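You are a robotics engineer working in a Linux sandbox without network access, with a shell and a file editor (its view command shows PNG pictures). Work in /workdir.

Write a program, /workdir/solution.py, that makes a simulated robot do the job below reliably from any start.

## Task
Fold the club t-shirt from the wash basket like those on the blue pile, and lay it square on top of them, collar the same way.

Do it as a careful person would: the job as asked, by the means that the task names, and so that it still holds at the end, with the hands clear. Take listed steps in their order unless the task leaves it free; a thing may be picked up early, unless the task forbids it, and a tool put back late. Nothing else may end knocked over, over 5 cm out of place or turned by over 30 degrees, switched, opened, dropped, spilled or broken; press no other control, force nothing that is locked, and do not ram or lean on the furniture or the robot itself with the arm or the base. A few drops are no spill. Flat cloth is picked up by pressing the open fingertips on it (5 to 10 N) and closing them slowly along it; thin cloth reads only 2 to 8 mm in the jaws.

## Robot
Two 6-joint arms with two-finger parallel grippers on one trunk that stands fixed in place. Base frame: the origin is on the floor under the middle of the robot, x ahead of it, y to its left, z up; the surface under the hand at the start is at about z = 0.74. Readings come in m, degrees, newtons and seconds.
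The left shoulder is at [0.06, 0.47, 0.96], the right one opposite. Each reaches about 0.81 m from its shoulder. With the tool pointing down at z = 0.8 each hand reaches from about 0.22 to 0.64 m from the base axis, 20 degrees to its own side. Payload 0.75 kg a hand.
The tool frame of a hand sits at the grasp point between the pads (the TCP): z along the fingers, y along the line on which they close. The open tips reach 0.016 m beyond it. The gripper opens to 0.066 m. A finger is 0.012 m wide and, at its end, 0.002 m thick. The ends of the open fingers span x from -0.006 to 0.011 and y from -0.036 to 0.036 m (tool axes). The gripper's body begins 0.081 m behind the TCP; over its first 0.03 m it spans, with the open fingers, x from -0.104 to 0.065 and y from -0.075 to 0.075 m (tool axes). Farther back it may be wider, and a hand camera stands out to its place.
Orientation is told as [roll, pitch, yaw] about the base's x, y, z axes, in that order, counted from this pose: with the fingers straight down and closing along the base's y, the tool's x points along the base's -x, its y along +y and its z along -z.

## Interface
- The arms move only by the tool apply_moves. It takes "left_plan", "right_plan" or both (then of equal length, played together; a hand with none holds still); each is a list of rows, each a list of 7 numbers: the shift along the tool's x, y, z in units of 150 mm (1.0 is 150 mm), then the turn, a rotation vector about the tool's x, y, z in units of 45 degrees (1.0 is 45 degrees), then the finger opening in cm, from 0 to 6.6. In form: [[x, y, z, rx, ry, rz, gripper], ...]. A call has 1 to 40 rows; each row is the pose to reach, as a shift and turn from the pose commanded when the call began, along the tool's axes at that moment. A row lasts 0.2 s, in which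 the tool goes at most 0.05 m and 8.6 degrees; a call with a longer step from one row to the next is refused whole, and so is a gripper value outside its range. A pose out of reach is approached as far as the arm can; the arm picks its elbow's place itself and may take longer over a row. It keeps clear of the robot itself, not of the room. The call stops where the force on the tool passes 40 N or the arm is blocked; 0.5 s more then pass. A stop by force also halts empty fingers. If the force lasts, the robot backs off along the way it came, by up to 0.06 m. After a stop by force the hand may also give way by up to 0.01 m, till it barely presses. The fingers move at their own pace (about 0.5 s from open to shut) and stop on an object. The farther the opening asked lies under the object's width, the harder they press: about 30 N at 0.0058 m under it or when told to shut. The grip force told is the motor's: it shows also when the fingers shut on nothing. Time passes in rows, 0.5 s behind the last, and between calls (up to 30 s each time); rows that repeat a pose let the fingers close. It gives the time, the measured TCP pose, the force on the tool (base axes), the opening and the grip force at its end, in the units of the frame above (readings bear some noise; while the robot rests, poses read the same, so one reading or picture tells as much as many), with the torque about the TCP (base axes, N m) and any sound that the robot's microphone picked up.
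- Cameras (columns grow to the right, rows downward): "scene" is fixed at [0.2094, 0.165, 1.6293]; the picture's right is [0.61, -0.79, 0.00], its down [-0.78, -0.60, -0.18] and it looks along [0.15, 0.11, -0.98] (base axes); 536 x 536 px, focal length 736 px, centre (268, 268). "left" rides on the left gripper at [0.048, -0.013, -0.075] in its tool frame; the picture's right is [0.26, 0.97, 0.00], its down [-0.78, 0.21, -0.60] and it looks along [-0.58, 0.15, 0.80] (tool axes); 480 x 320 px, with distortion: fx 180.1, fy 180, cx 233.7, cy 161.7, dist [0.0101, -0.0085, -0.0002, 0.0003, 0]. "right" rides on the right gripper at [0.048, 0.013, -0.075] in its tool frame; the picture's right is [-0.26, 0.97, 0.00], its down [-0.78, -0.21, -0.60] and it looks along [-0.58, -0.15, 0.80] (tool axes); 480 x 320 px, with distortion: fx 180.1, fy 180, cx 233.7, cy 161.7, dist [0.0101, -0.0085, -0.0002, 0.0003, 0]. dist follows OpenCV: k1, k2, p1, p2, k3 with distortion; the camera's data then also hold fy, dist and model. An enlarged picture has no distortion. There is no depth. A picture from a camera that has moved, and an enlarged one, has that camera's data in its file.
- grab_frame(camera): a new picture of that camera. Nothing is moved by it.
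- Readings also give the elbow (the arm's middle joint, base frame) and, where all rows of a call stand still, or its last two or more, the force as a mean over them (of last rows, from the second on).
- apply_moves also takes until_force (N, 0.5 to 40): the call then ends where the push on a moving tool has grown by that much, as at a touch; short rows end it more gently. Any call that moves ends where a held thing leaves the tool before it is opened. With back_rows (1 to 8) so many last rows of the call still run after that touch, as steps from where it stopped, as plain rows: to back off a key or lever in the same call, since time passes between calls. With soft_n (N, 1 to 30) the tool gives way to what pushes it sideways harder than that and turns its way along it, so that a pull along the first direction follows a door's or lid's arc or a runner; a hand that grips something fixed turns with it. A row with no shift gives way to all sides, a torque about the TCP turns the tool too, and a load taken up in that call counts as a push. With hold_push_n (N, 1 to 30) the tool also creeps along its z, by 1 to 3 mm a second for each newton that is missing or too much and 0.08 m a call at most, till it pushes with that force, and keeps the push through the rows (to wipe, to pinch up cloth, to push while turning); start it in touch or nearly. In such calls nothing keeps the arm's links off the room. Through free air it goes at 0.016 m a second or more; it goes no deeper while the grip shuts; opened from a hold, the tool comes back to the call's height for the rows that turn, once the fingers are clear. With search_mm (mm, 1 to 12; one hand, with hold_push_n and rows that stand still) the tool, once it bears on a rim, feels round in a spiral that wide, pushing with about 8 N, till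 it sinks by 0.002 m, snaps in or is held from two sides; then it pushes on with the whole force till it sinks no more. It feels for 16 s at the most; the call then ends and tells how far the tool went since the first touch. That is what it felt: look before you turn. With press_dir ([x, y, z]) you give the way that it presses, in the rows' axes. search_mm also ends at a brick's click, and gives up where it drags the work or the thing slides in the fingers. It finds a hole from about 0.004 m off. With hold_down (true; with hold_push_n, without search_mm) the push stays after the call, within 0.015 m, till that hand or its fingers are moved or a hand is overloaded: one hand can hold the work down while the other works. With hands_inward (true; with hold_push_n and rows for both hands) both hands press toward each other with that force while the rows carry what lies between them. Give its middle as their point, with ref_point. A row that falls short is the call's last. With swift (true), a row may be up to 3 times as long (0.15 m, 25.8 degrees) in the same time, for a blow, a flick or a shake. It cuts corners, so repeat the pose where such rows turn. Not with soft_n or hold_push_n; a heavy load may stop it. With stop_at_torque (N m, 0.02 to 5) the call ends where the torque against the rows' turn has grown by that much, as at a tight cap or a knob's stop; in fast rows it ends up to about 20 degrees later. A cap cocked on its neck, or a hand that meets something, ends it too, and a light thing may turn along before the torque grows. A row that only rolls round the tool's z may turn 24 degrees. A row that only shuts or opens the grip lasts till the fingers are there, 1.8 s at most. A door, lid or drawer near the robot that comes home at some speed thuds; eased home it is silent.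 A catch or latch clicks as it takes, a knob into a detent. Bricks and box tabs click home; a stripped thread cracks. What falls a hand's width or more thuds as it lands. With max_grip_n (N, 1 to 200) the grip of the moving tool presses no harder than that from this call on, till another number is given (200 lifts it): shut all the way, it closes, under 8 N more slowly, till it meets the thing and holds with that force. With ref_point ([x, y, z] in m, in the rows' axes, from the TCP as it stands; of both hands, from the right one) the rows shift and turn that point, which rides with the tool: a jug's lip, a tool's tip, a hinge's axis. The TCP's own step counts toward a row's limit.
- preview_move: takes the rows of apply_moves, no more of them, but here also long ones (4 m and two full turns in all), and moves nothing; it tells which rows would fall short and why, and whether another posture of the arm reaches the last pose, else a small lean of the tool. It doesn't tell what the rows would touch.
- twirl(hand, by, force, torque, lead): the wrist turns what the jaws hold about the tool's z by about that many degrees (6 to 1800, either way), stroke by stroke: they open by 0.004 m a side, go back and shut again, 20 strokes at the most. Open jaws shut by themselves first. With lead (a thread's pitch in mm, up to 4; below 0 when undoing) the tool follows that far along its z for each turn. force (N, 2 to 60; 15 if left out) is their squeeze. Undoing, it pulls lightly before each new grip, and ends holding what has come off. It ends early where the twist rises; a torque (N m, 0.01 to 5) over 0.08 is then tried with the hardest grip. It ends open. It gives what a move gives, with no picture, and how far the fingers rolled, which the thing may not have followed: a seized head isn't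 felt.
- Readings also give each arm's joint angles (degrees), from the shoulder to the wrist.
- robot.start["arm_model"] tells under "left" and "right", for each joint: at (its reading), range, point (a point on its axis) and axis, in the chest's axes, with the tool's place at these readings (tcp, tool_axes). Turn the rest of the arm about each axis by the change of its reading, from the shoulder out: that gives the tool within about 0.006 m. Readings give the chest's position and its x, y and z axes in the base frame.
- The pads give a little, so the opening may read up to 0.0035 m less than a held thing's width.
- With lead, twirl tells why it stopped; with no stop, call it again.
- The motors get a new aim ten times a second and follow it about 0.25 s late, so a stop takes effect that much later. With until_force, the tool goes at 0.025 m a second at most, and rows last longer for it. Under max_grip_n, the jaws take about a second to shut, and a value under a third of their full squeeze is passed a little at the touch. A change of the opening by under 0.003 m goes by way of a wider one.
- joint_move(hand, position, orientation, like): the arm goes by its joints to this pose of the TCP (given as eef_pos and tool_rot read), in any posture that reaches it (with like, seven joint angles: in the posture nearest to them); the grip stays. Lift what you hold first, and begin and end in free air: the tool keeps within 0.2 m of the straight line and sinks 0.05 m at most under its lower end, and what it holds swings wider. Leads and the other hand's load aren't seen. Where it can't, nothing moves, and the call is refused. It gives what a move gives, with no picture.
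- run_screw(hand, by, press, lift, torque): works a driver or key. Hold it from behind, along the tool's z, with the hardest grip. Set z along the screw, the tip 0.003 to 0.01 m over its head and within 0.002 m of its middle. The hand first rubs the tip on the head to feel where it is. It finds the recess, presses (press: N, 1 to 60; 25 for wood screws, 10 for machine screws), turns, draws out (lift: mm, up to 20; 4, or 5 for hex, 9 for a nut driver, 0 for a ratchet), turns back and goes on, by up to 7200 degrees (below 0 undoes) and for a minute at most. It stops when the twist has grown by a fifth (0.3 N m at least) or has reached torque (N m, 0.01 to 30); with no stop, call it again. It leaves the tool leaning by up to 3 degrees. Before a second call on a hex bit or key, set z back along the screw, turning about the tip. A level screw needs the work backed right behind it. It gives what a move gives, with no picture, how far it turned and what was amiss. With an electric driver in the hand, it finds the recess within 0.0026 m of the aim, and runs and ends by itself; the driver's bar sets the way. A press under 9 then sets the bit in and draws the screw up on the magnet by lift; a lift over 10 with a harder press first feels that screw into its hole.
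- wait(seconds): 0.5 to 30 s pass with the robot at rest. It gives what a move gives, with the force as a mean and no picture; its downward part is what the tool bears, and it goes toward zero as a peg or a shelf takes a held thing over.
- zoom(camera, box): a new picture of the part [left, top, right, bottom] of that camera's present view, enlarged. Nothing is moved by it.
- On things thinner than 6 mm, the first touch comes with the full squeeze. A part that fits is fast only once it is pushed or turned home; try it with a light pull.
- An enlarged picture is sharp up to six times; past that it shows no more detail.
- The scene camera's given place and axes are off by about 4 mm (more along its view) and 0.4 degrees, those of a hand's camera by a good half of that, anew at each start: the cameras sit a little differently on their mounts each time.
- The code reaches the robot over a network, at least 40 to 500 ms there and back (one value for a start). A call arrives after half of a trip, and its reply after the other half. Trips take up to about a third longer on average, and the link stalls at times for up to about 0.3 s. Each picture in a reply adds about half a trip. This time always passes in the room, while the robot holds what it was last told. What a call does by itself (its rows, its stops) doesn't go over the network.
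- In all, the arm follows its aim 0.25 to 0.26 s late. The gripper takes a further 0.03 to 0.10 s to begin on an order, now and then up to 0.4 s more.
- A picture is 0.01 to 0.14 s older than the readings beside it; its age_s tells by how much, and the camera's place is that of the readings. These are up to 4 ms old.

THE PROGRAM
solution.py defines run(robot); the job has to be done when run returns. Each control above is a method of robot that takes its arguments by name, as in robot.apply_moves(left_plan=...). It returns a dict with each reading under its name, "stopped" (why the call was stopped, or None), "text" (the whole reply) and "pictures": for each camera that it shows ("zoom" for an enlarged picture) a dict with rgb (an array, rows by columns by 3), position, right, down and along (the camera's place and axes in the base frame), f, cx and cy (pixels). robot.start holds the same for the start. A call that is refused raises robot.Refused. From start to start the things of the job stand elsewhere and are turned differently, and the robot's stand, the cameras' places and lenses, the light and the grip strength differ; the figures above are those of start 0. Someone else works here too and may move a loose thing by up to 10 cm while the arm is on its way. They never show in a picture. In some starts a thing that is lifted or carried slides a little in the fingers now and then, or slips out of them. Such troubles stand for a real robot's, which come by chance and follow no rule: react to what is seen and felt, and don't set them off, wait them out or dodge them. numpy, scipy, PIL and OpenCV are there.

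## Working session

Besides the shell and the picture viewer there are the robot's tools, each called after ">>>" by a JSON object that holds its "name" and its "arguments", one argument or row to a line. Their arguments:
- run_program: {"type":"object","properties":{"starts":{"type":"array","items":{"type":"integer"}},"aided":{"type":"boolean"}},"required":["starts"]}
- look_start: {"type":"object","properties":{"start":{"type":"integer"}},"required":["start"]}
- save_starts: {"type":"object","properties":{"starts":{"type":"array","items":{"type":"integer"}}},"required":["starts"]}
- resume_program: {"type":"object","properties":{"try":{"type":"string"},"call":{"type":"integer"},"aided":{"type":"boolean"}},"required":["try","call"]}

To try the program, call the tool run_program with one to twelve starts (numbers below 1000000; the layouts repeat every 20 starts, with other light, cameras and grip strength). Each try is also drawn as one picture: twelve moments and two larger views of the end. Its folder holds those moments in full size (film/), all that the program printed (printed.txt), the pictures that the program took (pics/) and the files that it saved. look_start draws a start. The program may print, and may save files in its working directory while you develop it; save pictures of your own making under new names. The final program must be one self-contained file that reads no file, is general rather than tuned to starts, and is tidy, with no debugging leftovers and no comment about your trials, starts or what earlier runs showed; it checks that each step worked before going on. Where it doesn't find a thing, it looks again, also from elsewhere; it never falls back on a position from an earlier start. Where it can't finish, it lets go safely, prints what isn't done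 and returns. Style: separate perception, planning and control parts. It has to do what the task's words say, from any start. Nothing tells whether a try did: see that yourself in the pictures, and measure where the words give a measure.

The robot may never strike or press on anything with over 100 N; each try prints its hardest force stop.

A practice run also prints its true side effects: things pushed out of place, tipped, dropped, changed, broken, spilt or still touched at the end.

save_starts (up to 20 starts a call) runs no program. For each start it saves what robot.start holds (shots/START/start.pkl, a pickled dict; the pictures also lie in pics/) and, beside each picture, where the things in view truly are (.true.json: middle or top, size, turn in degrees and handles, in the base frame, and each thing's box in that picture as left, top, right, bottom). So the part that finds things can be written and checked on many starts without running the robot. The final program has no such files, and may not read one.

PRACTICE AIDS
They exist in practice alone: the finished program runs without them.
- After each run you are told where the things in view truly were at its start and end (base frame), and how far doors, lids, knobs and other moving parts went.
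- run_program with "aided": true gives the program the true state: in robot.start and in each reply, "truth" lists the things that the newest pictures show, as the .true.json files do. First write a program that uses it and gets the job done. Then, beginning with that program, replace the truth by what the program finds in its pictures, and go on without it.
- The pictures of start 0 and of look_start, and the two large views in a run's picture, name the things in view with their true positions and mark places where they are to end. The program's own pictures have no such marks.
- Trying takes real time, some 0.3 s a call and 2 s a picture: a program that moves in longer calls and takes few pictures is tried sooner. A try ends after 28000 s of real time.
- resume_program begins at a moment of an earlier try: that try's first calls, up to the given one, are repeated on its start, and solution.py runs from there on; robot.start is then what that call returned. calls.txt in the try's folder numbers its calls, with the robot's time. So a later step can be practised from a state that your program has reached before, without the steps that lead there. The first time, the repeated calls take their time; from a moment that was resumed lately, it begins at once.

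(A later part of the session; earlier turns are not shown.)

```bash
cd /workdir && cat src/e_job.py
```

```text
# =============================================================================
# The job
# =============================================================================


def report(doing, setback):
    print(f'{doing}: {setback}'[:100])


class Job:
    """Each step looks first, acts on what it sees, and names the step that comes next."""

    MOST_STEPS, MOST_MISSES, MOST_FOLDS = 150, 8, 7

    def __init__(self, robot):
        self.hands = Hands(robot)
        self.table = self.plan = self.pile = self.pile_home = self.basket = self.basket_home = None
        self.shirt_xy = self.packet = self.top = None
        self.basket_away = self.pile_away = self.drawn_out = self.carried = False
        self.misses = self.smoothings = self.folds = self.shoves = self.pushes = 0
        self.veer, self.corrections = {}, []
        self.undone = 'the shirt is not folded on the pile'

    def run(self):
        if self.work(dbg_resume(self) or self.survey) or self.work(self.tidy_up) or True: return log('END', _dbg.get('clock'), self.undone)  #DBG
        self.work(self.survey)
        self.work(self.tidy_up)
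        if self.undone:
            print(f'Not done: {self.undone}.')
        for name, away in (('pile', self.pile_away), ('basket', self.basket_away)):
            if away:
                print(f'Not done: the {name} is not back in its place.')

    def work(self, step):
        """Take step after step. One that meets a setback is taken again, with empty hands."""
        self.misses = 0
        for _ in range(self.MOST_STEPS):
            if dbg_step(self, step): return  #DBG
            try:
                step, self.misses = step(), 0
            except Setback as setback:
                report(step.__name__, setback)
                log('SETBACK', setback)  #DBG
                self.misses += 1
                self.let_go()
            if step is None or self.misses > self.MOST_MISSES:
                return

    def let_go(self):
        """Put down whatever is still held, and lift the hands clear."""
        for arm in sorted(self.hands.arms, key=lambda arm: (arm.holding, -arm.p[2])):
            for _ in range(2):
                try:
                    self.hands.put_down(arm)
                    break
                except Setback as setback:
                    report('letting go', setback)

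    # --- looking ---

    def views(self, xy):
        """Views from high up to search through, beginning with the best one for a point."""
        hands, right = self.hands, self.hands.right
        for joints in lookouts(right.kinematics, xy):
            try:
                hands.travel({hands.left: REST['left'], right: right.kinematics.pose(joints, OPEN)})
                hands.pause()
                view = hands.view('right')
                _, usual = min(self.corrections, key=lambda c: length(c[0] - view.position), default=(None, None))
                register(view, self.table, self.basket, usual)
            except Setback as setback:
                report('looking', setback)
                continue
            self.corrections.append((view.position, view.correction[:3] @ view.axes))
            yield view

    def look(self, xy):
        for view in self.views(xy):
            return view
        raise Setback('the table is not in sight')

    def enlarged(self, view, xy):
        closer = self.hands.view('right', view.box_around(xy))
        closer.correct(view.correction)
        return closer

    def check_fingers(self):
        """Strip off the shirt if it clings to a finger: then it shows there wherever the hand goes."""
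        hands = self.hands
        in_all_views = all(view.cloth_at_tips for view in self.views(BETWEEN_HANDS))
        for arm in hands.arms if in_all_views else [hands.left]:
            if hands.view(arm.hand).cloth_at_tips:
                hands.strip_off(arm, *self.plan.stripping_poses(arm.hand))
                raise Setback('the shirt clung to a finger')

    def see_shirt(self, thickness, expected=BETWEEN_HANDS):
        """The shirt from a view that shows all of it. If there is none, it may cling to a hand."""
        best = None
        for view in self.views(expected):
            for cloth in find_cloths(view, self.table, thickness, self.pile)[:1]:
                closer = self.enlarged(view, cloth.cells[::9])
                cloth = (find_cloths(closer, self.table, thickness, self.pile) + [cloth])[0]
                cloth.view = closer  #DBG
                if best is None or cloth.area > best.area:
                    best = cloth
                if cloth.hidden_edge < (0.12 if thickness == FLAT else 0.05) and cloth.area > 0.9 * best.area:
                    return cloth
        self.check_fingers()
        if best is None:
            raise Setback('the shirt is not in sight')
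        return best

    def see_pile(self, thickness=PILE):
        """Measure the pile: the cloth that lies nearest to where it is expected."""
        expected = np.array([0.4, self.table.left - 0.95]) if self.pile is None else self.pile.place.xy

        def found(view):
            cloths = find_cloths(view, self.table, thickness)
            cloth = min(cloths, key=lambda cloth: cloth.distance(expected), default=None)
            return cloth if cloth and cloth.distance(expected) < 0.3 and cloth.hidden_edge < 0.08 else None

        for view in self.views(expected):
            cloth = found(view)
            if cloth:
                closer = self.enlarged(view, cloth.cells[::9])
                pile = Folded(found(closer) or cloth, self.pile and self.pile.place.yaw)
                show_folded('pile' if thickness == PILE else 'top', closer, pile, self.pile)  #DBG
                if (pile.emblem or thickness == STACK) and 0.18 < pile.long < Planner.SHORTEST_STRIP:
                    return pile
        raise Setback('the pile is not in sight')

    def follow(self, *things):
        """Find folded things again, all from one pose so that their places agree; None if one is lost."""
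        for view in self.views(np.mean([thing.place.xy for thing in things], axis=0)):
            found = [thing.follow(self.enlarged(view, thing.surroundings(0.06)), self.table) for thing in things]
            if all(found):
                show_pair(found[0].cloth.view, found[0], found[-1])  #DBG
                return found
        return None

    def faults(self, folded, passed_before=False):
        """The flaws that are worth folding anew for; the more folds were made, the fewer are."""
        limit = (0.92 + 0.08 * self.folds) * (1.7 if passed_before else 1.0)
        log('NOTE', ', '.join(f'{k} {v:.1f}' for k, v in flaws(folded, self.pile).items() if v > 0.75) or 'fine')  #DBG
        return [name for name, share in flaws(folded, self.pile).items() if share > limit]

    def see_basket(self):
        for view in self.views(self.basket.xy):
            basket = find_basket(view, self.basket.xy, 0.22)
            show('basket', view, Patch.around(self.basket.xy, 0.32, 0.0025), None, [basket.to_table(basket_rim())] if basket else [], h=0.06)  #DBG
            if basket:
                self.basket = basket
                return view
        raise Setback('the basket is not in sight')

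    # --- moving things about ---

    def line_up(self, place):
        """Slide the folded shirt in line with a pile at that place, if need be. Tells whether it was moved."""
        route = self.plan.staging_route(self.packet, self.pile, place, 1 + 0.2 * (self.shoves + self.misses))
        if not route:
            return False
        arm, path = self.hands.right, self.plan.shove_path(route)
        self.hands.bear_on(path[0])
        self.shoves += len(route) == 2
        try:
            self.hands.shove(path)
        finally:
            turned = wrap(bearing(arm.axes[:2, 1]) - bearing(path[0].axes[:2, 1]))
            self.packet.place = Place(arm.p[:2], route[0].yaw + turned).shifted(*-Planner.THICK_END)
        return True

    def push_pile(self, goal):
        """Push the pile, with what lies on it, to the goal, learning on the way how it answers to the hand."""
        aim, route, manner = goal, None, None
        for slack in np.minimum(np.linspace(0.9, 1.5, 16) + 0.25 * self.misses, 1.6):
            self.top, = self.follow(self.top) or [self.see_pile(self.top.thickness)]
            self.pile.place = place = self.top.place
            aside = place.xy[1] - goal.xy[1]
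            if route: log('NOTE', f'push err {((place.xy - route[-1].xy) * 1000).round().astype(int)} {place.yaw - route[-1].yaw:.1f}')  #DBG
            if route and length(route[-1].xy - route[0].xy) > 0.1:
                self.veer[manner] = np.clip(self.veer[manner] + 0.7 * (place.yaw - route[-1].yaw), -7, 7)
            if route and abs(route[-1].xy[1] - aim.xy[1]) < 0.01:
                aim = aim.shifted(0, np.clip(-aside, -0.02, 0.02))
            if length(place.xy - goal.xy) < 0.026 * slack and abs(place.yaw - goal.yaw) < 8 * slack:
                return
            run_up = goal.shifted(0, 0.16 * np.sign(-0.3 - goal.xy[1]))
            hand, route = self.plan.push_route(place, run_up if abs(aside) < 0.016 else aim)
            arm, manner = getattr(self.hands, hand), (hand, route[-1].xy[1] > place.xy[1])
            path = self.plan.push_path(arm.kinematics, route, self.pile.wide, self.veer.setdefault(manner, 0.0))
            floor = self.hands.set_down(arm, path[0], self.top.thickness)
            self.pile_away = True
            try:
                self.hands.push(arm, path[1:], floor)
            finally:
                reached = np.argmin([length((pose.p - arm.p)[:2]) for pose in path[1:]])
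                self.pile.place = self.top.place = (route + route[-1:])[reached]
        raise Setback('the pile does not go where it is pushed')

    def slide_basket(self, goal):
        """Slide the basket by its near wall as far toward the goal as one hand can."""
        hands = self.hands
        hand, route = self.plan.basket_route(self.basket, goal)
        arm = getattr(hands, hand)
        wall = at(self.basket.to_table(Planner.BASKET_WALL), 0.042)
        axes = arm.kinematics.level(wall, self.basket.yaw + (90 if hand == 'right' else -90), 10)
        hands.hover({arm: Pose(wall, axes, 5.0)}, 0.06)
        if not self.basket_away:
            now = find_basket(hands.view('scene'), self.basket.xy) or self.basket
            if length(now.xy - self.basket.xy) > 0.012 or abs(now.yaw - self.basket.yaw) > 6:
                self.basket = self.basket_home = now
                raise Setback('the basket has been moved')
        lag = arm.lag
        hands.move({arm: [Pose(wall - lag), Pose(opening=SHUT)]}, 0.025)
        if not arm.holding:
            raise Setback("the basket's wall was missed")
        self.basket_away = True
        poses = [Pose(at(place.to_table(Planner.BASKET_WALL), 0.05) - lag,
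                      turn(UP, place.yaw - self.basket.yaw) @ axes) for place in [self.basket] + route]
        try:
            hands.move({arm: poses + [Pose(poses[-1].p - 0.008 * UP)]}, 0.035)
        finally:
            self.basket = Place(arm.p[:2], route[-1].yaw).shifted(-Planner.BASKET_WALL[0])
        hands.release([arm], 3.5)

    # --- the steps ---

    def survey(self):
        hands = self.hands
        lookout = lookouts(hands.right.kinematics, (0.5, -0.7))[0]
        hands.travel({hands.left: REST['left'], hands.right: hands.right.kinematics.pose(lookout, OPEN)})
        view = hands.view('scene')
        self.table = find_table(view)
        self.plan = Planner(hands.left.kinematics, hands.right.kinematics, self.table)
        heaps = find_cloths(view, self.table, PILE)
        self.shirt_xy = heaps[0].centre if heaps else np.array([self.table.near + 0.25, self.table.left - 0.25])
        self.basket = find_basket(view, self.shirt_xy)
        if self.basket is None:
            self.basket = Place(self.shirt_xy, 0.0)
            self.see_basket()
        self.basket_home = self.basket
        self.pile = self.see_pile()
        self.pile_home = self.pile.place
        log(self.table)  #DBG
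        return self.park_basket

    def park_basket(self):
        if self.basket_away or self.misses:
            self.see_basket()
        if not self.basket_away:
            self.basket_home = self.basket
        if length(self.basket.xy - self.plan.parking.xy) < 0.05:
            self.shirt_xy = self.basket.xy
            return self.spread
        self.slide_basket(self.plan.parking)
        return self.park_basket

    def take_out(self, cloth):
        """Grasp the top of the heap in the basket and draw it out over the table."""
        hands, arm = self.hands, self.hands.right
        xy = self.basket.to_table(np.clip(self.basket.to_own(cloth.centre), -0.05, 0.05))
        top = Pose(at(xy, 0.07), arm.kinematics.level(at(xy, 0.07), 0, 60), 6.0)
        hands.hover({arm: top}, 0.06)
        for deeper in (0, 0.02, 0.036):
            hands.move({arm: [Pose(top.p - deeper * UP, opening=6.0), Pose(opening=SHUT)]}, 0.025)
            if arm.holding:
                return hands.drag(arm, self.plan.drag_path(0.3, self.pile))
        raise Setback('the shirt in the basket was missed')

    def spread(self):
        """One move toward a shirt that lies flat, front up, with its hem to the left."""
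        hands, plan = self.hands, self.plan
        cloth = self.see_shirt(FLAT, self.shirt_xy)
        self.shirt_xy = BETWEEN_HANDS
        if np.all(np.abs(self.basket.to_own(cloth.centre)) < BASKET_SIZE / 2):
            self.drawn_out = None
            self.take_out(cloth)
            return self.spread
        lie = read_lie(cloth)
        moves = plan.spreading_moves(lie, self.drawn_out, self.smoothings)
        if not moves:
            raise OutOfReach('the shirt is out of reach')
        move = moves[self.misses // 2 % len(moves)]
        show_lie(self, lie, move)  #DBG
        hands.pinch(dict(zip(hands.arms[::-1], move.grips[::-1])), cloth)
        self.drawn_out = move.name == 'drag'
        if plan.fold_grips(lie):
            self.smoothings = 0 if move.name == 'fold' else self.smoothings + 1
        if move.name == 'drag':
            hands.drag(hands.right, plan.drag_path(0.5, self.pile))
        elif move.name == 'fold':
            hands.lay(plan.thirds_path(hands.span + 0.012), 0.03, 4.0, 0.01)
            self.folds += 1
            return self.halve
        else:
            hands.lay(plan.lay_path(move, hands.span))
        return self.spread

    def halve(self):
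        """Fold the strip in half."""
        hands = self.hands
        strip = Folded(self.see_shirt(STRIP), Planner.STRIP_BEARING)
        show_folded('strip', strip.cloth.view, strip)  #DBG
        if strip.long < Planner.SHORTEST_STRIP:
            return self.stage
        if self.faults(strip):
            return self.spread
        grips, path = self.plan.half_fold(strip, self.pile)
        shifts = hands.pinch(dict(zip(hands.arms, grips)), strip.cloth)
        hands.lay(shifted(path, shifts), 0.03, 4.0, 0.01, -0.03 * strip.place.axes[0])
        return self.stage

    def stage(self):
        """Turn the folded shirt's collar the pile's way and slide it to where both hands reach its fold."""
        slid = self.packet is not None
        expected = self.packet.place if slid else Place(BETWEEN_HANDS, Planner.STRIP_BEARING)
        self.packet = Folded(self.see_shirt(PACKET, expected.xy), expected.yaw)
        show_folded('packet', self.packet.cloth.view, self.packet)  #DBG
        if self.faults(self.packet, slid) or self.packet.long > Planner.SHORTEST_STRIP or self.misses > 3:
            self.packet = None
            return self.spread
        if self.line_up(self.plan.meeting):
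            return self.stage
        self.pile = self.top = self.see_pile()
        self.pile_home, self.shoves = self.pile_home if self.pushes else self.pile.place, 0
        return self.fetch_pile

    def fetch_pile(self):
        """Bring the pile within reach of both hands."""
        self.pushes += 1
        self.push_pile(self.plan.meeting_place(self.packet))
        return self.stack

    def stack(self):
        """Line the folded shirt up with the pile's collar, then draw it onto the pile."""
        hands, plan = self.hands, self.plan
        packet, pile = self.follow(self.packet, self.pile) or (None, None)
        if packet is None or length(packet.place.xy - pile.place.xy) < pile.long - 0.02 or self.misses > 4:
            return self.inspect if self.carried else self.start_over
        self.packet, self.pile = packet, pile
        if self.line_up(pile.place):
            return self.stack
        shifts = hands.pinch(dict(zip(hands.arms, plan.stack_grips(packet))), packet.cloth)
        path = shifted(plan.stack_path(packet, pile, [arm.told.axes for arm in hands.arms]), shifts)
        self.carried = True
        hands.lay(path, 0.03, 4.0, 0.01, -0.012 * pile.place.axes[0])
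        return self.inspect

    def inspect(self):
        """Check that the shirt lies neatly on the pile."""
        self.check_fingers()
        astray = find_cloths(self.look(self.pile.place.xy), self.table, STACK, self.pile)
        if not astray:
            self.top = self.see_pile(STACK)
            if self.top.emblem: log('NOTE', 'on pile', (1000 * (self.pile.neck.to_own(self.top.neck.to_table(self.top.emblem.xy)) - EMBLEM)).round())  #DBG
        faults = ['beside the pile'] if astray else self.faults(self.top, not self.pile_away)
        if faults and self.folds < self.MOST_FOLDS:
            return self.start_over
        self.undone = faults and 'the shirt does not lie neatly on the pile (' + ', '.join(faults) + ')'
        return self.return_pile if self.pile_away else None

    def return_pile(self):
        self.push_pile(self.pile_home)
        self.pile_away = False
        return self.inspect if self.carried else self.spread

    def tidy_up(self):
        """Bring the pile back to its place, and the basket too unless the shirt may lie in its way."""
        if self.pile_away:
            self.return_pile()
        return self.return_basket if self.basket_away and not self.undone else None

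    def return_basket(self):
        self.see_basket()
        if length(self.basket.xy - self.basket_home.xy) < 0.025 and abs(self.basket.yaw - self.basket_home.yaw) < 12:
            self.basket_away = False
            return None
        self.slide_basket(self.basket_home)
        return self.return_basket

    def start_over(self):
        """Take the shirt away from the pile, to spread and fold it anew."""
        hands, arm = self.hands, self.hands.right
        view = self.look(self.pile.place.xy)
        loose = find_cloths(view, self.table, PILE, self.pile)
        if not loose and not self.carried:
            raise Setback('the shirt is not in sight')
        grip = self.plan.retrieving_grip(loose[0] if loose else None, self.pile)
        for cloth in find_cloths(view, self.table, PILE)[:1]:
            hands.pinch({arm: grip}, cloth)
            hands.drag(arm, self.plan.retrieving_path())
        self.packet, self.top, self.drawn_out, self.carried = None, self.pile, None, False
        return self.return_pile


def run(robot):
    Job(robot).run()
```

```bash
cd /workdir && cat src/a_geometry.py src/d_control.py
```

```text
"""Fold the t-shirt from the wash basket and lay it on the pile.

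The basket is slid aside and the shirt is drawn out, spread face up, folded in
thirds and in half with both hands, and dragged onto the pile; the basket goes
back to its place. The file has five parts: geometry, perception, planning,
control and the job itself.
"""
from copy import copy
from typing import NamedTuple

import cv2
import numpy as np
from scipy import ndimage
from scipy.optimize import least_squares
from scipy.spatial import cKDTree
from scipy.spatial.transform import Rotation

# =============================================================================
# Geometry (metres and degrees; heights count from the table top)
# =============================================================================

TABLE_Z = 0.74
UP = np.array([0.0, 0.0, 1.0])
TOOL_DOWN = np.diag([-1.0, 1.0, -1.0])


class Setback(Exception):
    """A step did not work out; the job looks again and carries on from there."""


def length(v):
    return np.linalg.norm(v, axis=-1)


def unit(v):
    v = np.asarray(v, float)
    return v / np.maximum(length(v), 1e-9)[..., None]


def heading(degrees):
    return np.array([np.cos(np.radians(degrees)), np.sin(np.radians(degrees))])


def bearing(v):
    return float(np.degrees(np.arctan2(v[1], v[0])))


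def wrap(degrees, period=360):
    return (degrees + period / 2) % period - period / 2


def at(xy, height):
    return np.array([xy[0], xy[1], TABLE_Z + height])


def turn(axis, degrees):
    return cv2.Rodrigues(unit(axis) * np.radians(degrees))[0]


def pointing(yaw, tilt=0.0, roll=0.0):
    """Tool axes with the fingers closing square to `yaw`, tilted toward it and rolled to its left."""
    return turn(UP, yaw) @ turn([1, 0, 0], roll) @ turn([0, -1, 0], tilt) @ TOOL_DOWN


def depth_in(corners, points):
    """How far inside the polygon each point lies; negative outside it."""
    ring = np.float32(corners)
    return np.array([cv2.pointPolygonTest(ring, tuple(p), True) for p in np.atleast_2d(points).tolist()])


def angle_between(a, b):
    return np.degrees(np.arccos(np.clip((np.sum(a * b) - 1) / 2, -1, 1)))


class Place(NamedTuple):
    """A point on the table with a direction: own x along it, own y to its left."""
    xy: np.ndarray
    yaw: float

    @property
    def axes(self):
        return np.array([heading(self.yaw), heading(self.yaw + 90)])

    def to_table(self, points):
        return self.xy + np.asarray(points) @ self.axes

    def to_own(self, points):
        return (np.asarray(points) - self.xy) @ self.axes.T

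    def mirror(self, points):
        return self.to_table(self.to_own(points) * [1, -1])

    def shifted(self, x, y=0.0):
        return Place(self.to_table([x, y]), self.yaw)
# =============================================================================
# Control
# =============================================================================


class Arm:
    """One arm's last readings and the pose it was last told."""

    def __init__(self, hand, reply):
        self.hand, self.kinematics = hand, Kinematics(hand)
        self.read(reply)
        self.told = Pose(self.p + 0.006 * UP, TOOL_DOWN, OPEN)
        self.told_is_guess = True
        self.table_offset, self.tare = 0.002, 0.0

    def read(self, reply):
        self.p = np.array(reply[f'{self.hand}_eef_pos'])
        turned = Rotation.from_euler('xyz', reply[f'{self.hand}_tool_rot'], degrees=True)
        self.axes = turned.as_matrix() @ TOOL_DOWN
        self.gap = reply[f'{self.hand}_finger_gap']
        self.force = np.array(reply[f'{self.hand}_ft_force'])
        self.joints = list(reply[f'{self.hand}_joint angles'])

    @property
    def lag(self):
        return self.p - self.told.p

    @property
    def load(self):
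        """How much harder the hand bears down than when it last hovered."""
        return self.force[2] - self.tare

    @property
    def holding(self):
        return self.told.opening == SHUT and self.gap > 0.0007

    def row(self, pose):
        shift = self.told.axes.T @ (pose.p - self.told.p) / 0.15
        swing = Rotation.from_matrix(self.told.axes.T @ pose.axes).as_rotvec(degrees=True) / 45
        return [float(value) for value in (*shift, *swing, pose.opening)]

    def raised(self, height, xy=(0, 0)):
        return Pose(self.told.p + [*xy, height])


class Hands:
    """Moves the arms, takes the pictures, and checks each grip."""

    def __init__(self, robot):
        self.robot = robot
        self.left, self.right = Arm('left', robot.start), Arm('right', robot.start)
        self.arms = self.left, self.right

    @property
    def span(self):
        return length((self.left.p - self.right.p)[:2])

    def other(self, arm):
        return self.left if arm is self.right else self.right

    def play(self, paths, swift=False):
        """Run one pose a row for each arm. A call that ends early is a setback."""
        count = max(len(path) for path in paths.values())
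        paths = {arm: path + path[-1:] * (count - len(path)) for arm, path in paths.items()}
        for first in range(0, count, 40):
            chunks = {arm: path[first:first + 40] for arm, path in paths.items()}
            plans = {f'{arm.hand}_plan': [arm.row(pose) for pose in chunk] for arm, chunk in chunks.items()}
            t0 = _time.time()  #DBG
            try:
                reply = self.robot.apply_moves(swift=swift, **plans)
            except self.robot.Refused as refusal:
                raise Setback(f'a move was refused: {refusal}') from refusal
            trouble = reply['stopped'] or 'out of reach' in reply['text'] and 'a pose was out of reach'
            for arm in self.arms:
                arm.read(reply)
            for arm, chunk in chunks.items():
                opening = SHUT if arm.gap < 0.012 else min(100 * arm.gap, OPEN)
                arm.told = Pose(arm.p, arm.axes, opening) if trouble else chunk[-1]
                arm.told_is_guess |= bool(trouble)
                log(f"  {reply['clock']:.1f} {arm.hand[0]} {chunk[-1].p} e{((arm.p - chunk[-1].p) * 1000).round().astype(int)} F{arm.force.round().astype(int)} tilt {np.degrees(np.arccos(-arm.told.axes[2, 2].clip(-1, 1))):.0f} gap {arm.gap * 1000:.1f} q{np.delete(reply[arm.hand + '_joint angles'], 2).round().astype(int)} t{_time.time() - t0:.0f}")  #DBG
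            _dbg['clock'] = reply['clock']; _dbg['calls'] = _dbg.get('calls', 0) + 1  #DBG
            if trouble: log('TEXT', [l for l in reply['text'].splitlines() if not l.startswith(('left_', 'right_', 'chest', 'clock', 'truth'))])  #DBG
            arrived = all(length(arm.p - path[-1].p) < 0.025 for arm, path in chunks.items())
            if trouble and not (arrived and (swift or not reply['stopped'])):
                raise Setback(trouble)

    def anchor(self, arm):
        """Rows count from the pose last commanded. Where that is not known, command the present one."""
        angles = Rotation.from_matrix(arm.axes @ TOOL_DOWN).as_euler('xyz', degrees=True)
        here = Pose(arm.p + 0.01 * UP, arm.axes, arm.told.opening)
        try:
            reply = self.robot.joint_move(hand=arm.hand, position=here.p.tolist(), orientation=angles.tolist(),
                                          like=arm.joints)
        except self.robot.Refused as refusal:
            log('ANCHOR refused', refusal)  #DBG
            return
        arm.read(reply)
        log('ANCHOR', arm.hand, reply['clock'], reply['stopped'], ((arm.p - here.p) * 1000).round(), angle_between(arm.axes, here.axes))  #DBG
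        arm.told, arm.told_is_guess = here, bool(reply['stopped'])

    def move(self, goals, step=0.04):
        """Go in straight lines through the goals, of which each arm has the same number."""
        paths = {arm: [arm.told] for arm in goals}
        for leg in zip(*goals.values()):
            count = 1
            while True:
                lines = {arm: arm.kinematics.line(paths[arm][-1], goal, count)
                         for arm, goal in zip(goals, leg)}
                excess = max(coarseness(paths[arm][-1:] + lines[arm], step, 8.0) for arm in goals)
                if excess <= 1:
                    break
                if count > 60:
                    raise OutOfReach('no smooth way leads there')
                count = max(count + 1, int(count * excess))
            for arm in goals:
                paths[arm] += lines[arm]
        self.play({arm: path[1:] for arm, path in paths.items()})

    def move_both(self, pairs, step=0.04):
        self.move(dict(zip(self.arms, zip(*pairs))), step)

    def travel(self, goals):
        """Take empty hands quickly through free air. Near each other they only draw in or reach out."""
        ends = [goals.get(arm, arm.told).p for arm in self.arms]
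        crowded = length(self.left.p - self.right.p) < 0.28, length(ends[0] - ends[1]) < 0.28
        paths = {}
        for arm, goal in goals.items():
            if arm.told_is_guess:
                self.anchor(arm)
            if coarseness([arm.told, goal], 0.002, 0.5) > 1 or goal.opening != arm.told.opening:
                paths[arm] = arm.kinematics.flight(arm.told, goal, *crowded)
        if paths:
            self.play(paths, swift=True)

    def pause(self):
        """Let the arms come to rest."""
        self.robot.wait(seconds=0.6)

    def view(self, camera, box=None):
        reply = self.robot.grab_frame(camera=camera) if box is None else self.robot.zoom(camera=camera, box=box)
        picture = reply['pictures'][camera if box is None else 'zoom']
        note_truth(reply)  #DBG
        if camera == 'scene':
            return View(picture)
        return View(picture, camera, getattr(self, camera).told.opening)

    def hover(self, spots, above):
        """Bring each hand to that height over its spot, coming down last so that it lags little."""
        self.travel({arm: spot._replace(p=spot.p + (above + 0.07) * UP) for arm, spot in spots.items()})
        self.move({arm: [spot._replace(p=spot.p + above * UP)] for arm, spot in spots.items()})
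        for arm in spots:
            arm.tare = arm.force[2]

    def press(self, points, force=6.0):
        """Lower the hovering hands onto the points until the fingertips bear on what is there."""
        sag = {arm: arm.lag[2] for arm in points}

        def over(arm, height):
            return Pose(points[arm] - [*arm.lag[:2], sag[arm]] + height * UP)

        self.move({arm: [over(arm, arm.p[2] - p[2]), over(arm, 0.016)] for arm, p in points.items()}, 0.03)
        free = {arm: arm.force[2] for arm in points}
        sag = {arm: min(sag[arm], arm.lag[2]) for arm in points}
        self.move({arm: [over(arm, arm.table_offset - 0.002)] for arm in points}, 0.012)
        for _ in range(8):
            light = [arm for arm in points if arm.force[2] - free[arm] < force - 2.5]
            if not light:
                break
            self.move({arm: [arm.raised(-0.0028)] for arm in light})
        else:
            raise Setback('the fingers met nothing')
        excess = {arm: arm.force[2] - free[arm] - force for arm in points}
        if max(excess.values()) > 3:
            self.move({arm: [arm.raised(excess[arm] / 2500)] for arm in points if excess[arm] > 3})

    def correction(self, arm, cloth, xy):
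        """How far from a point of the map the hovering hand's own camera finds the cloth."""
        shift, misfit = shift_seen(self.view(arm.hand), cloth, xy)
        log('shift', arm.hand, shift, round(float(misfit), 3))  #DBG
        if misfit > 0.2:
            raise Setback('the cloth is not where it was seen')
        return np.append(shift, 0)

    def pinch(self, grips, cloth):
        """Pinch up cloth at the grips, each corrected by a close look; gives the corrections."""
        spots = {}
        for arm, grip in grips.items():
            axes = arm.kinematics.grip_axes(grip)
            spots[arm] = Pose(at(grip.xy, grip.height + tip_drop(axes, grip.opening)), axes, grip.opening)
        self.hover(spots, 0.035 + cloth.cover.thickness)
        points = {arm: spots[arm].p + self.correction(arm, cloth, grip.xy) for arm, grip in grips.items()}
        self.press(points, max(grip.force for grip in grips.values()))
        self.move({arm: [Pose(opening=SHUT)] for arm in grips})
        for arm, grip in grips.items():
            if arm.gap < grip.bulk:
                deeper = arm.raised(-0.0015 if arm.force[2] < grip.force + 2 else 0.0)
                self.move({arm: [deeper._replace(opening=grip.opening + 0.6), Pose(opening=SHUT)]})
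            arm.table_offset = np.clip(arm.p[2] - points[arm][2], -0.006, 0.008)
        if not all(arm.holding for arm in grips):
            raise Setback('a pinch came up empty')
        return [points[arm] - spots[arm].p for arm in grips]

    def release(self, arms, opening=5.0, apart=0.0, onward=(0, 0)):
        """Open the hands, brush the pinched cloth over by moving onward, and lift them off, drawing apart."""
        away = apart * unit((self.left.told.p - self.right.told.p)[:2])
        self.move({arm: [Pose(opening=opening), arm.raised(0.004, onward),
                         arm.raised(0.12, onward + (away if arm is self.left else -away))] for arm in arms})

    def put_down(self, arm):
        """Lower what the hand may still hold onto the table, and lift the hand clear."""
        other = self.other(arm)
        if arm.holding and arm.p[2] > TABLE_Z + 0.17:
            if not other.holding:
                self.travel({other: REST[other.hand]})
            self.move({arm: [Pose(at(arm.p if other.holding else BETWEEN_HANDS, 0.07))]})
        if arm.p[2] < TABLE_Z + 0.27:
            self.move({arm: [arm.raised(0.01)]})
            self.release([arm], max(arm.told.opening, 4.0))

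    def strip_off(self, arm, trail, spot):
        """Pull off cloth that clings to a finger: trail it, hold it down with the other hand and draw away."""
        other = self.other(arm)
        self.travel({other: REST[other.hand]})
        self.travel({arm: trail[0]})
        self.move({arm: trail[1:]})
        self.hover({other: spot}, 0.05)
        self.press({other: spot.p + 0.006 * UP})
        self.move({other: [Pose(opening=SHUT)]})
        self.move({arm: [Pose(arm.told.p - 0.2 * arm.told.axes[:, 2])]}, 0.015)
        self.release([other])

    def drag(self, arm, path):
        """Hang what the hand holds at the head of the path and draw it out along the rest."""
        if arm.told.p[2] < TABLE_Z + 0.25:
            self.move({arm: [Pose(at(arm.told.p, 0.25))]}, 0.048)
        self.play({arm: arm.kinematics.sweep(arm.told, path[0], 0.048, 8.3)})
        self.move({arm: path[1:]}, 0.045)
        self.release([arm], 6.0)

    def lay(self, path, step=0.04, opening=5.0, apart=0.03, onward=(0, 0)):
        """Hang what both hands hold at the head of the path and lay it down along the rest."""
        self.move_both(path[:2])
        self.move_both(path[2:], step)
        self.release(self.arms, opening, apart, onward)

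    def bear_on(self, spot):
        """Press the open right hand on the folded shirt."""
        self.hover({self.right: spot}, 0.05)
        self.press({self.right: spot.p + 0.013 * UP})

    def shove(self, path):
        """Slide what the right hand bears on, at the head of the path, along the rest."""
        arm = self.right
        offset, lag = arm.told.p - path[0].p, arm.lag
        for pose in path[1:]:
            offset += np.clip((arm.load - 6) / 1500, -0.004, 0.004) * UP
            self.move({arm: [pose._replace(p=pose.p + offset)]}, 0.03)
        short = (lag - arm.lag)[:2]
        self.move({arm: [arm.raised(0.0, short), arm.raised(0.11, short)]})

    def set_down(self, arm, pose, obstacle):
        """Lower the open hand beside a thing of that height; gives how far over the pose it felt the table."""
        self.hover({arm: pose}, 0.035 + obstacle)
        aim = pose.p - arm.lag[2] * UP
        for height in (0.045, 0.028, 0.012, 0.005, 0.0, -0.003):
            self.move({arm: [Pose(aim + height * UP)]}, 0.02)
            above = arm.p[2] - pose.p[2]
            if arm.load > 6 and above > 0.014:
                raise Setback('the fingers came down on something')
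            if arm.load > 3 and above <= 0.014:
                break
        return max(above, 0.0)

    def push(self, arm, path, floor):
        """Run the open hand along the path a little over the felt table, easing it where its tips drag."""
        relief, sag = floor + 0.007, 0.02 * arm.kinematics.radius(arm.p)
        self.move({arm: [Pose(np.append(arm.told.p[:2], path[0].p[2] + relief + sag))]})
        for pose in path:
            self.move({arm: [pose._replace(p=pose.p + (relief + sag) * UP)]}, 0.025)
            above, sag = arm.p[2] - pose.p[2], -arm.lag[2]
            if arm.load > 3.5:
                if above > relief + 0.007 and pose is not path[-1]:
                    raise Setback('the fingers rode up on the pile')
                sag += arm.load / 1500
        self.move({arm: [arm.raised(0.14)]})
```

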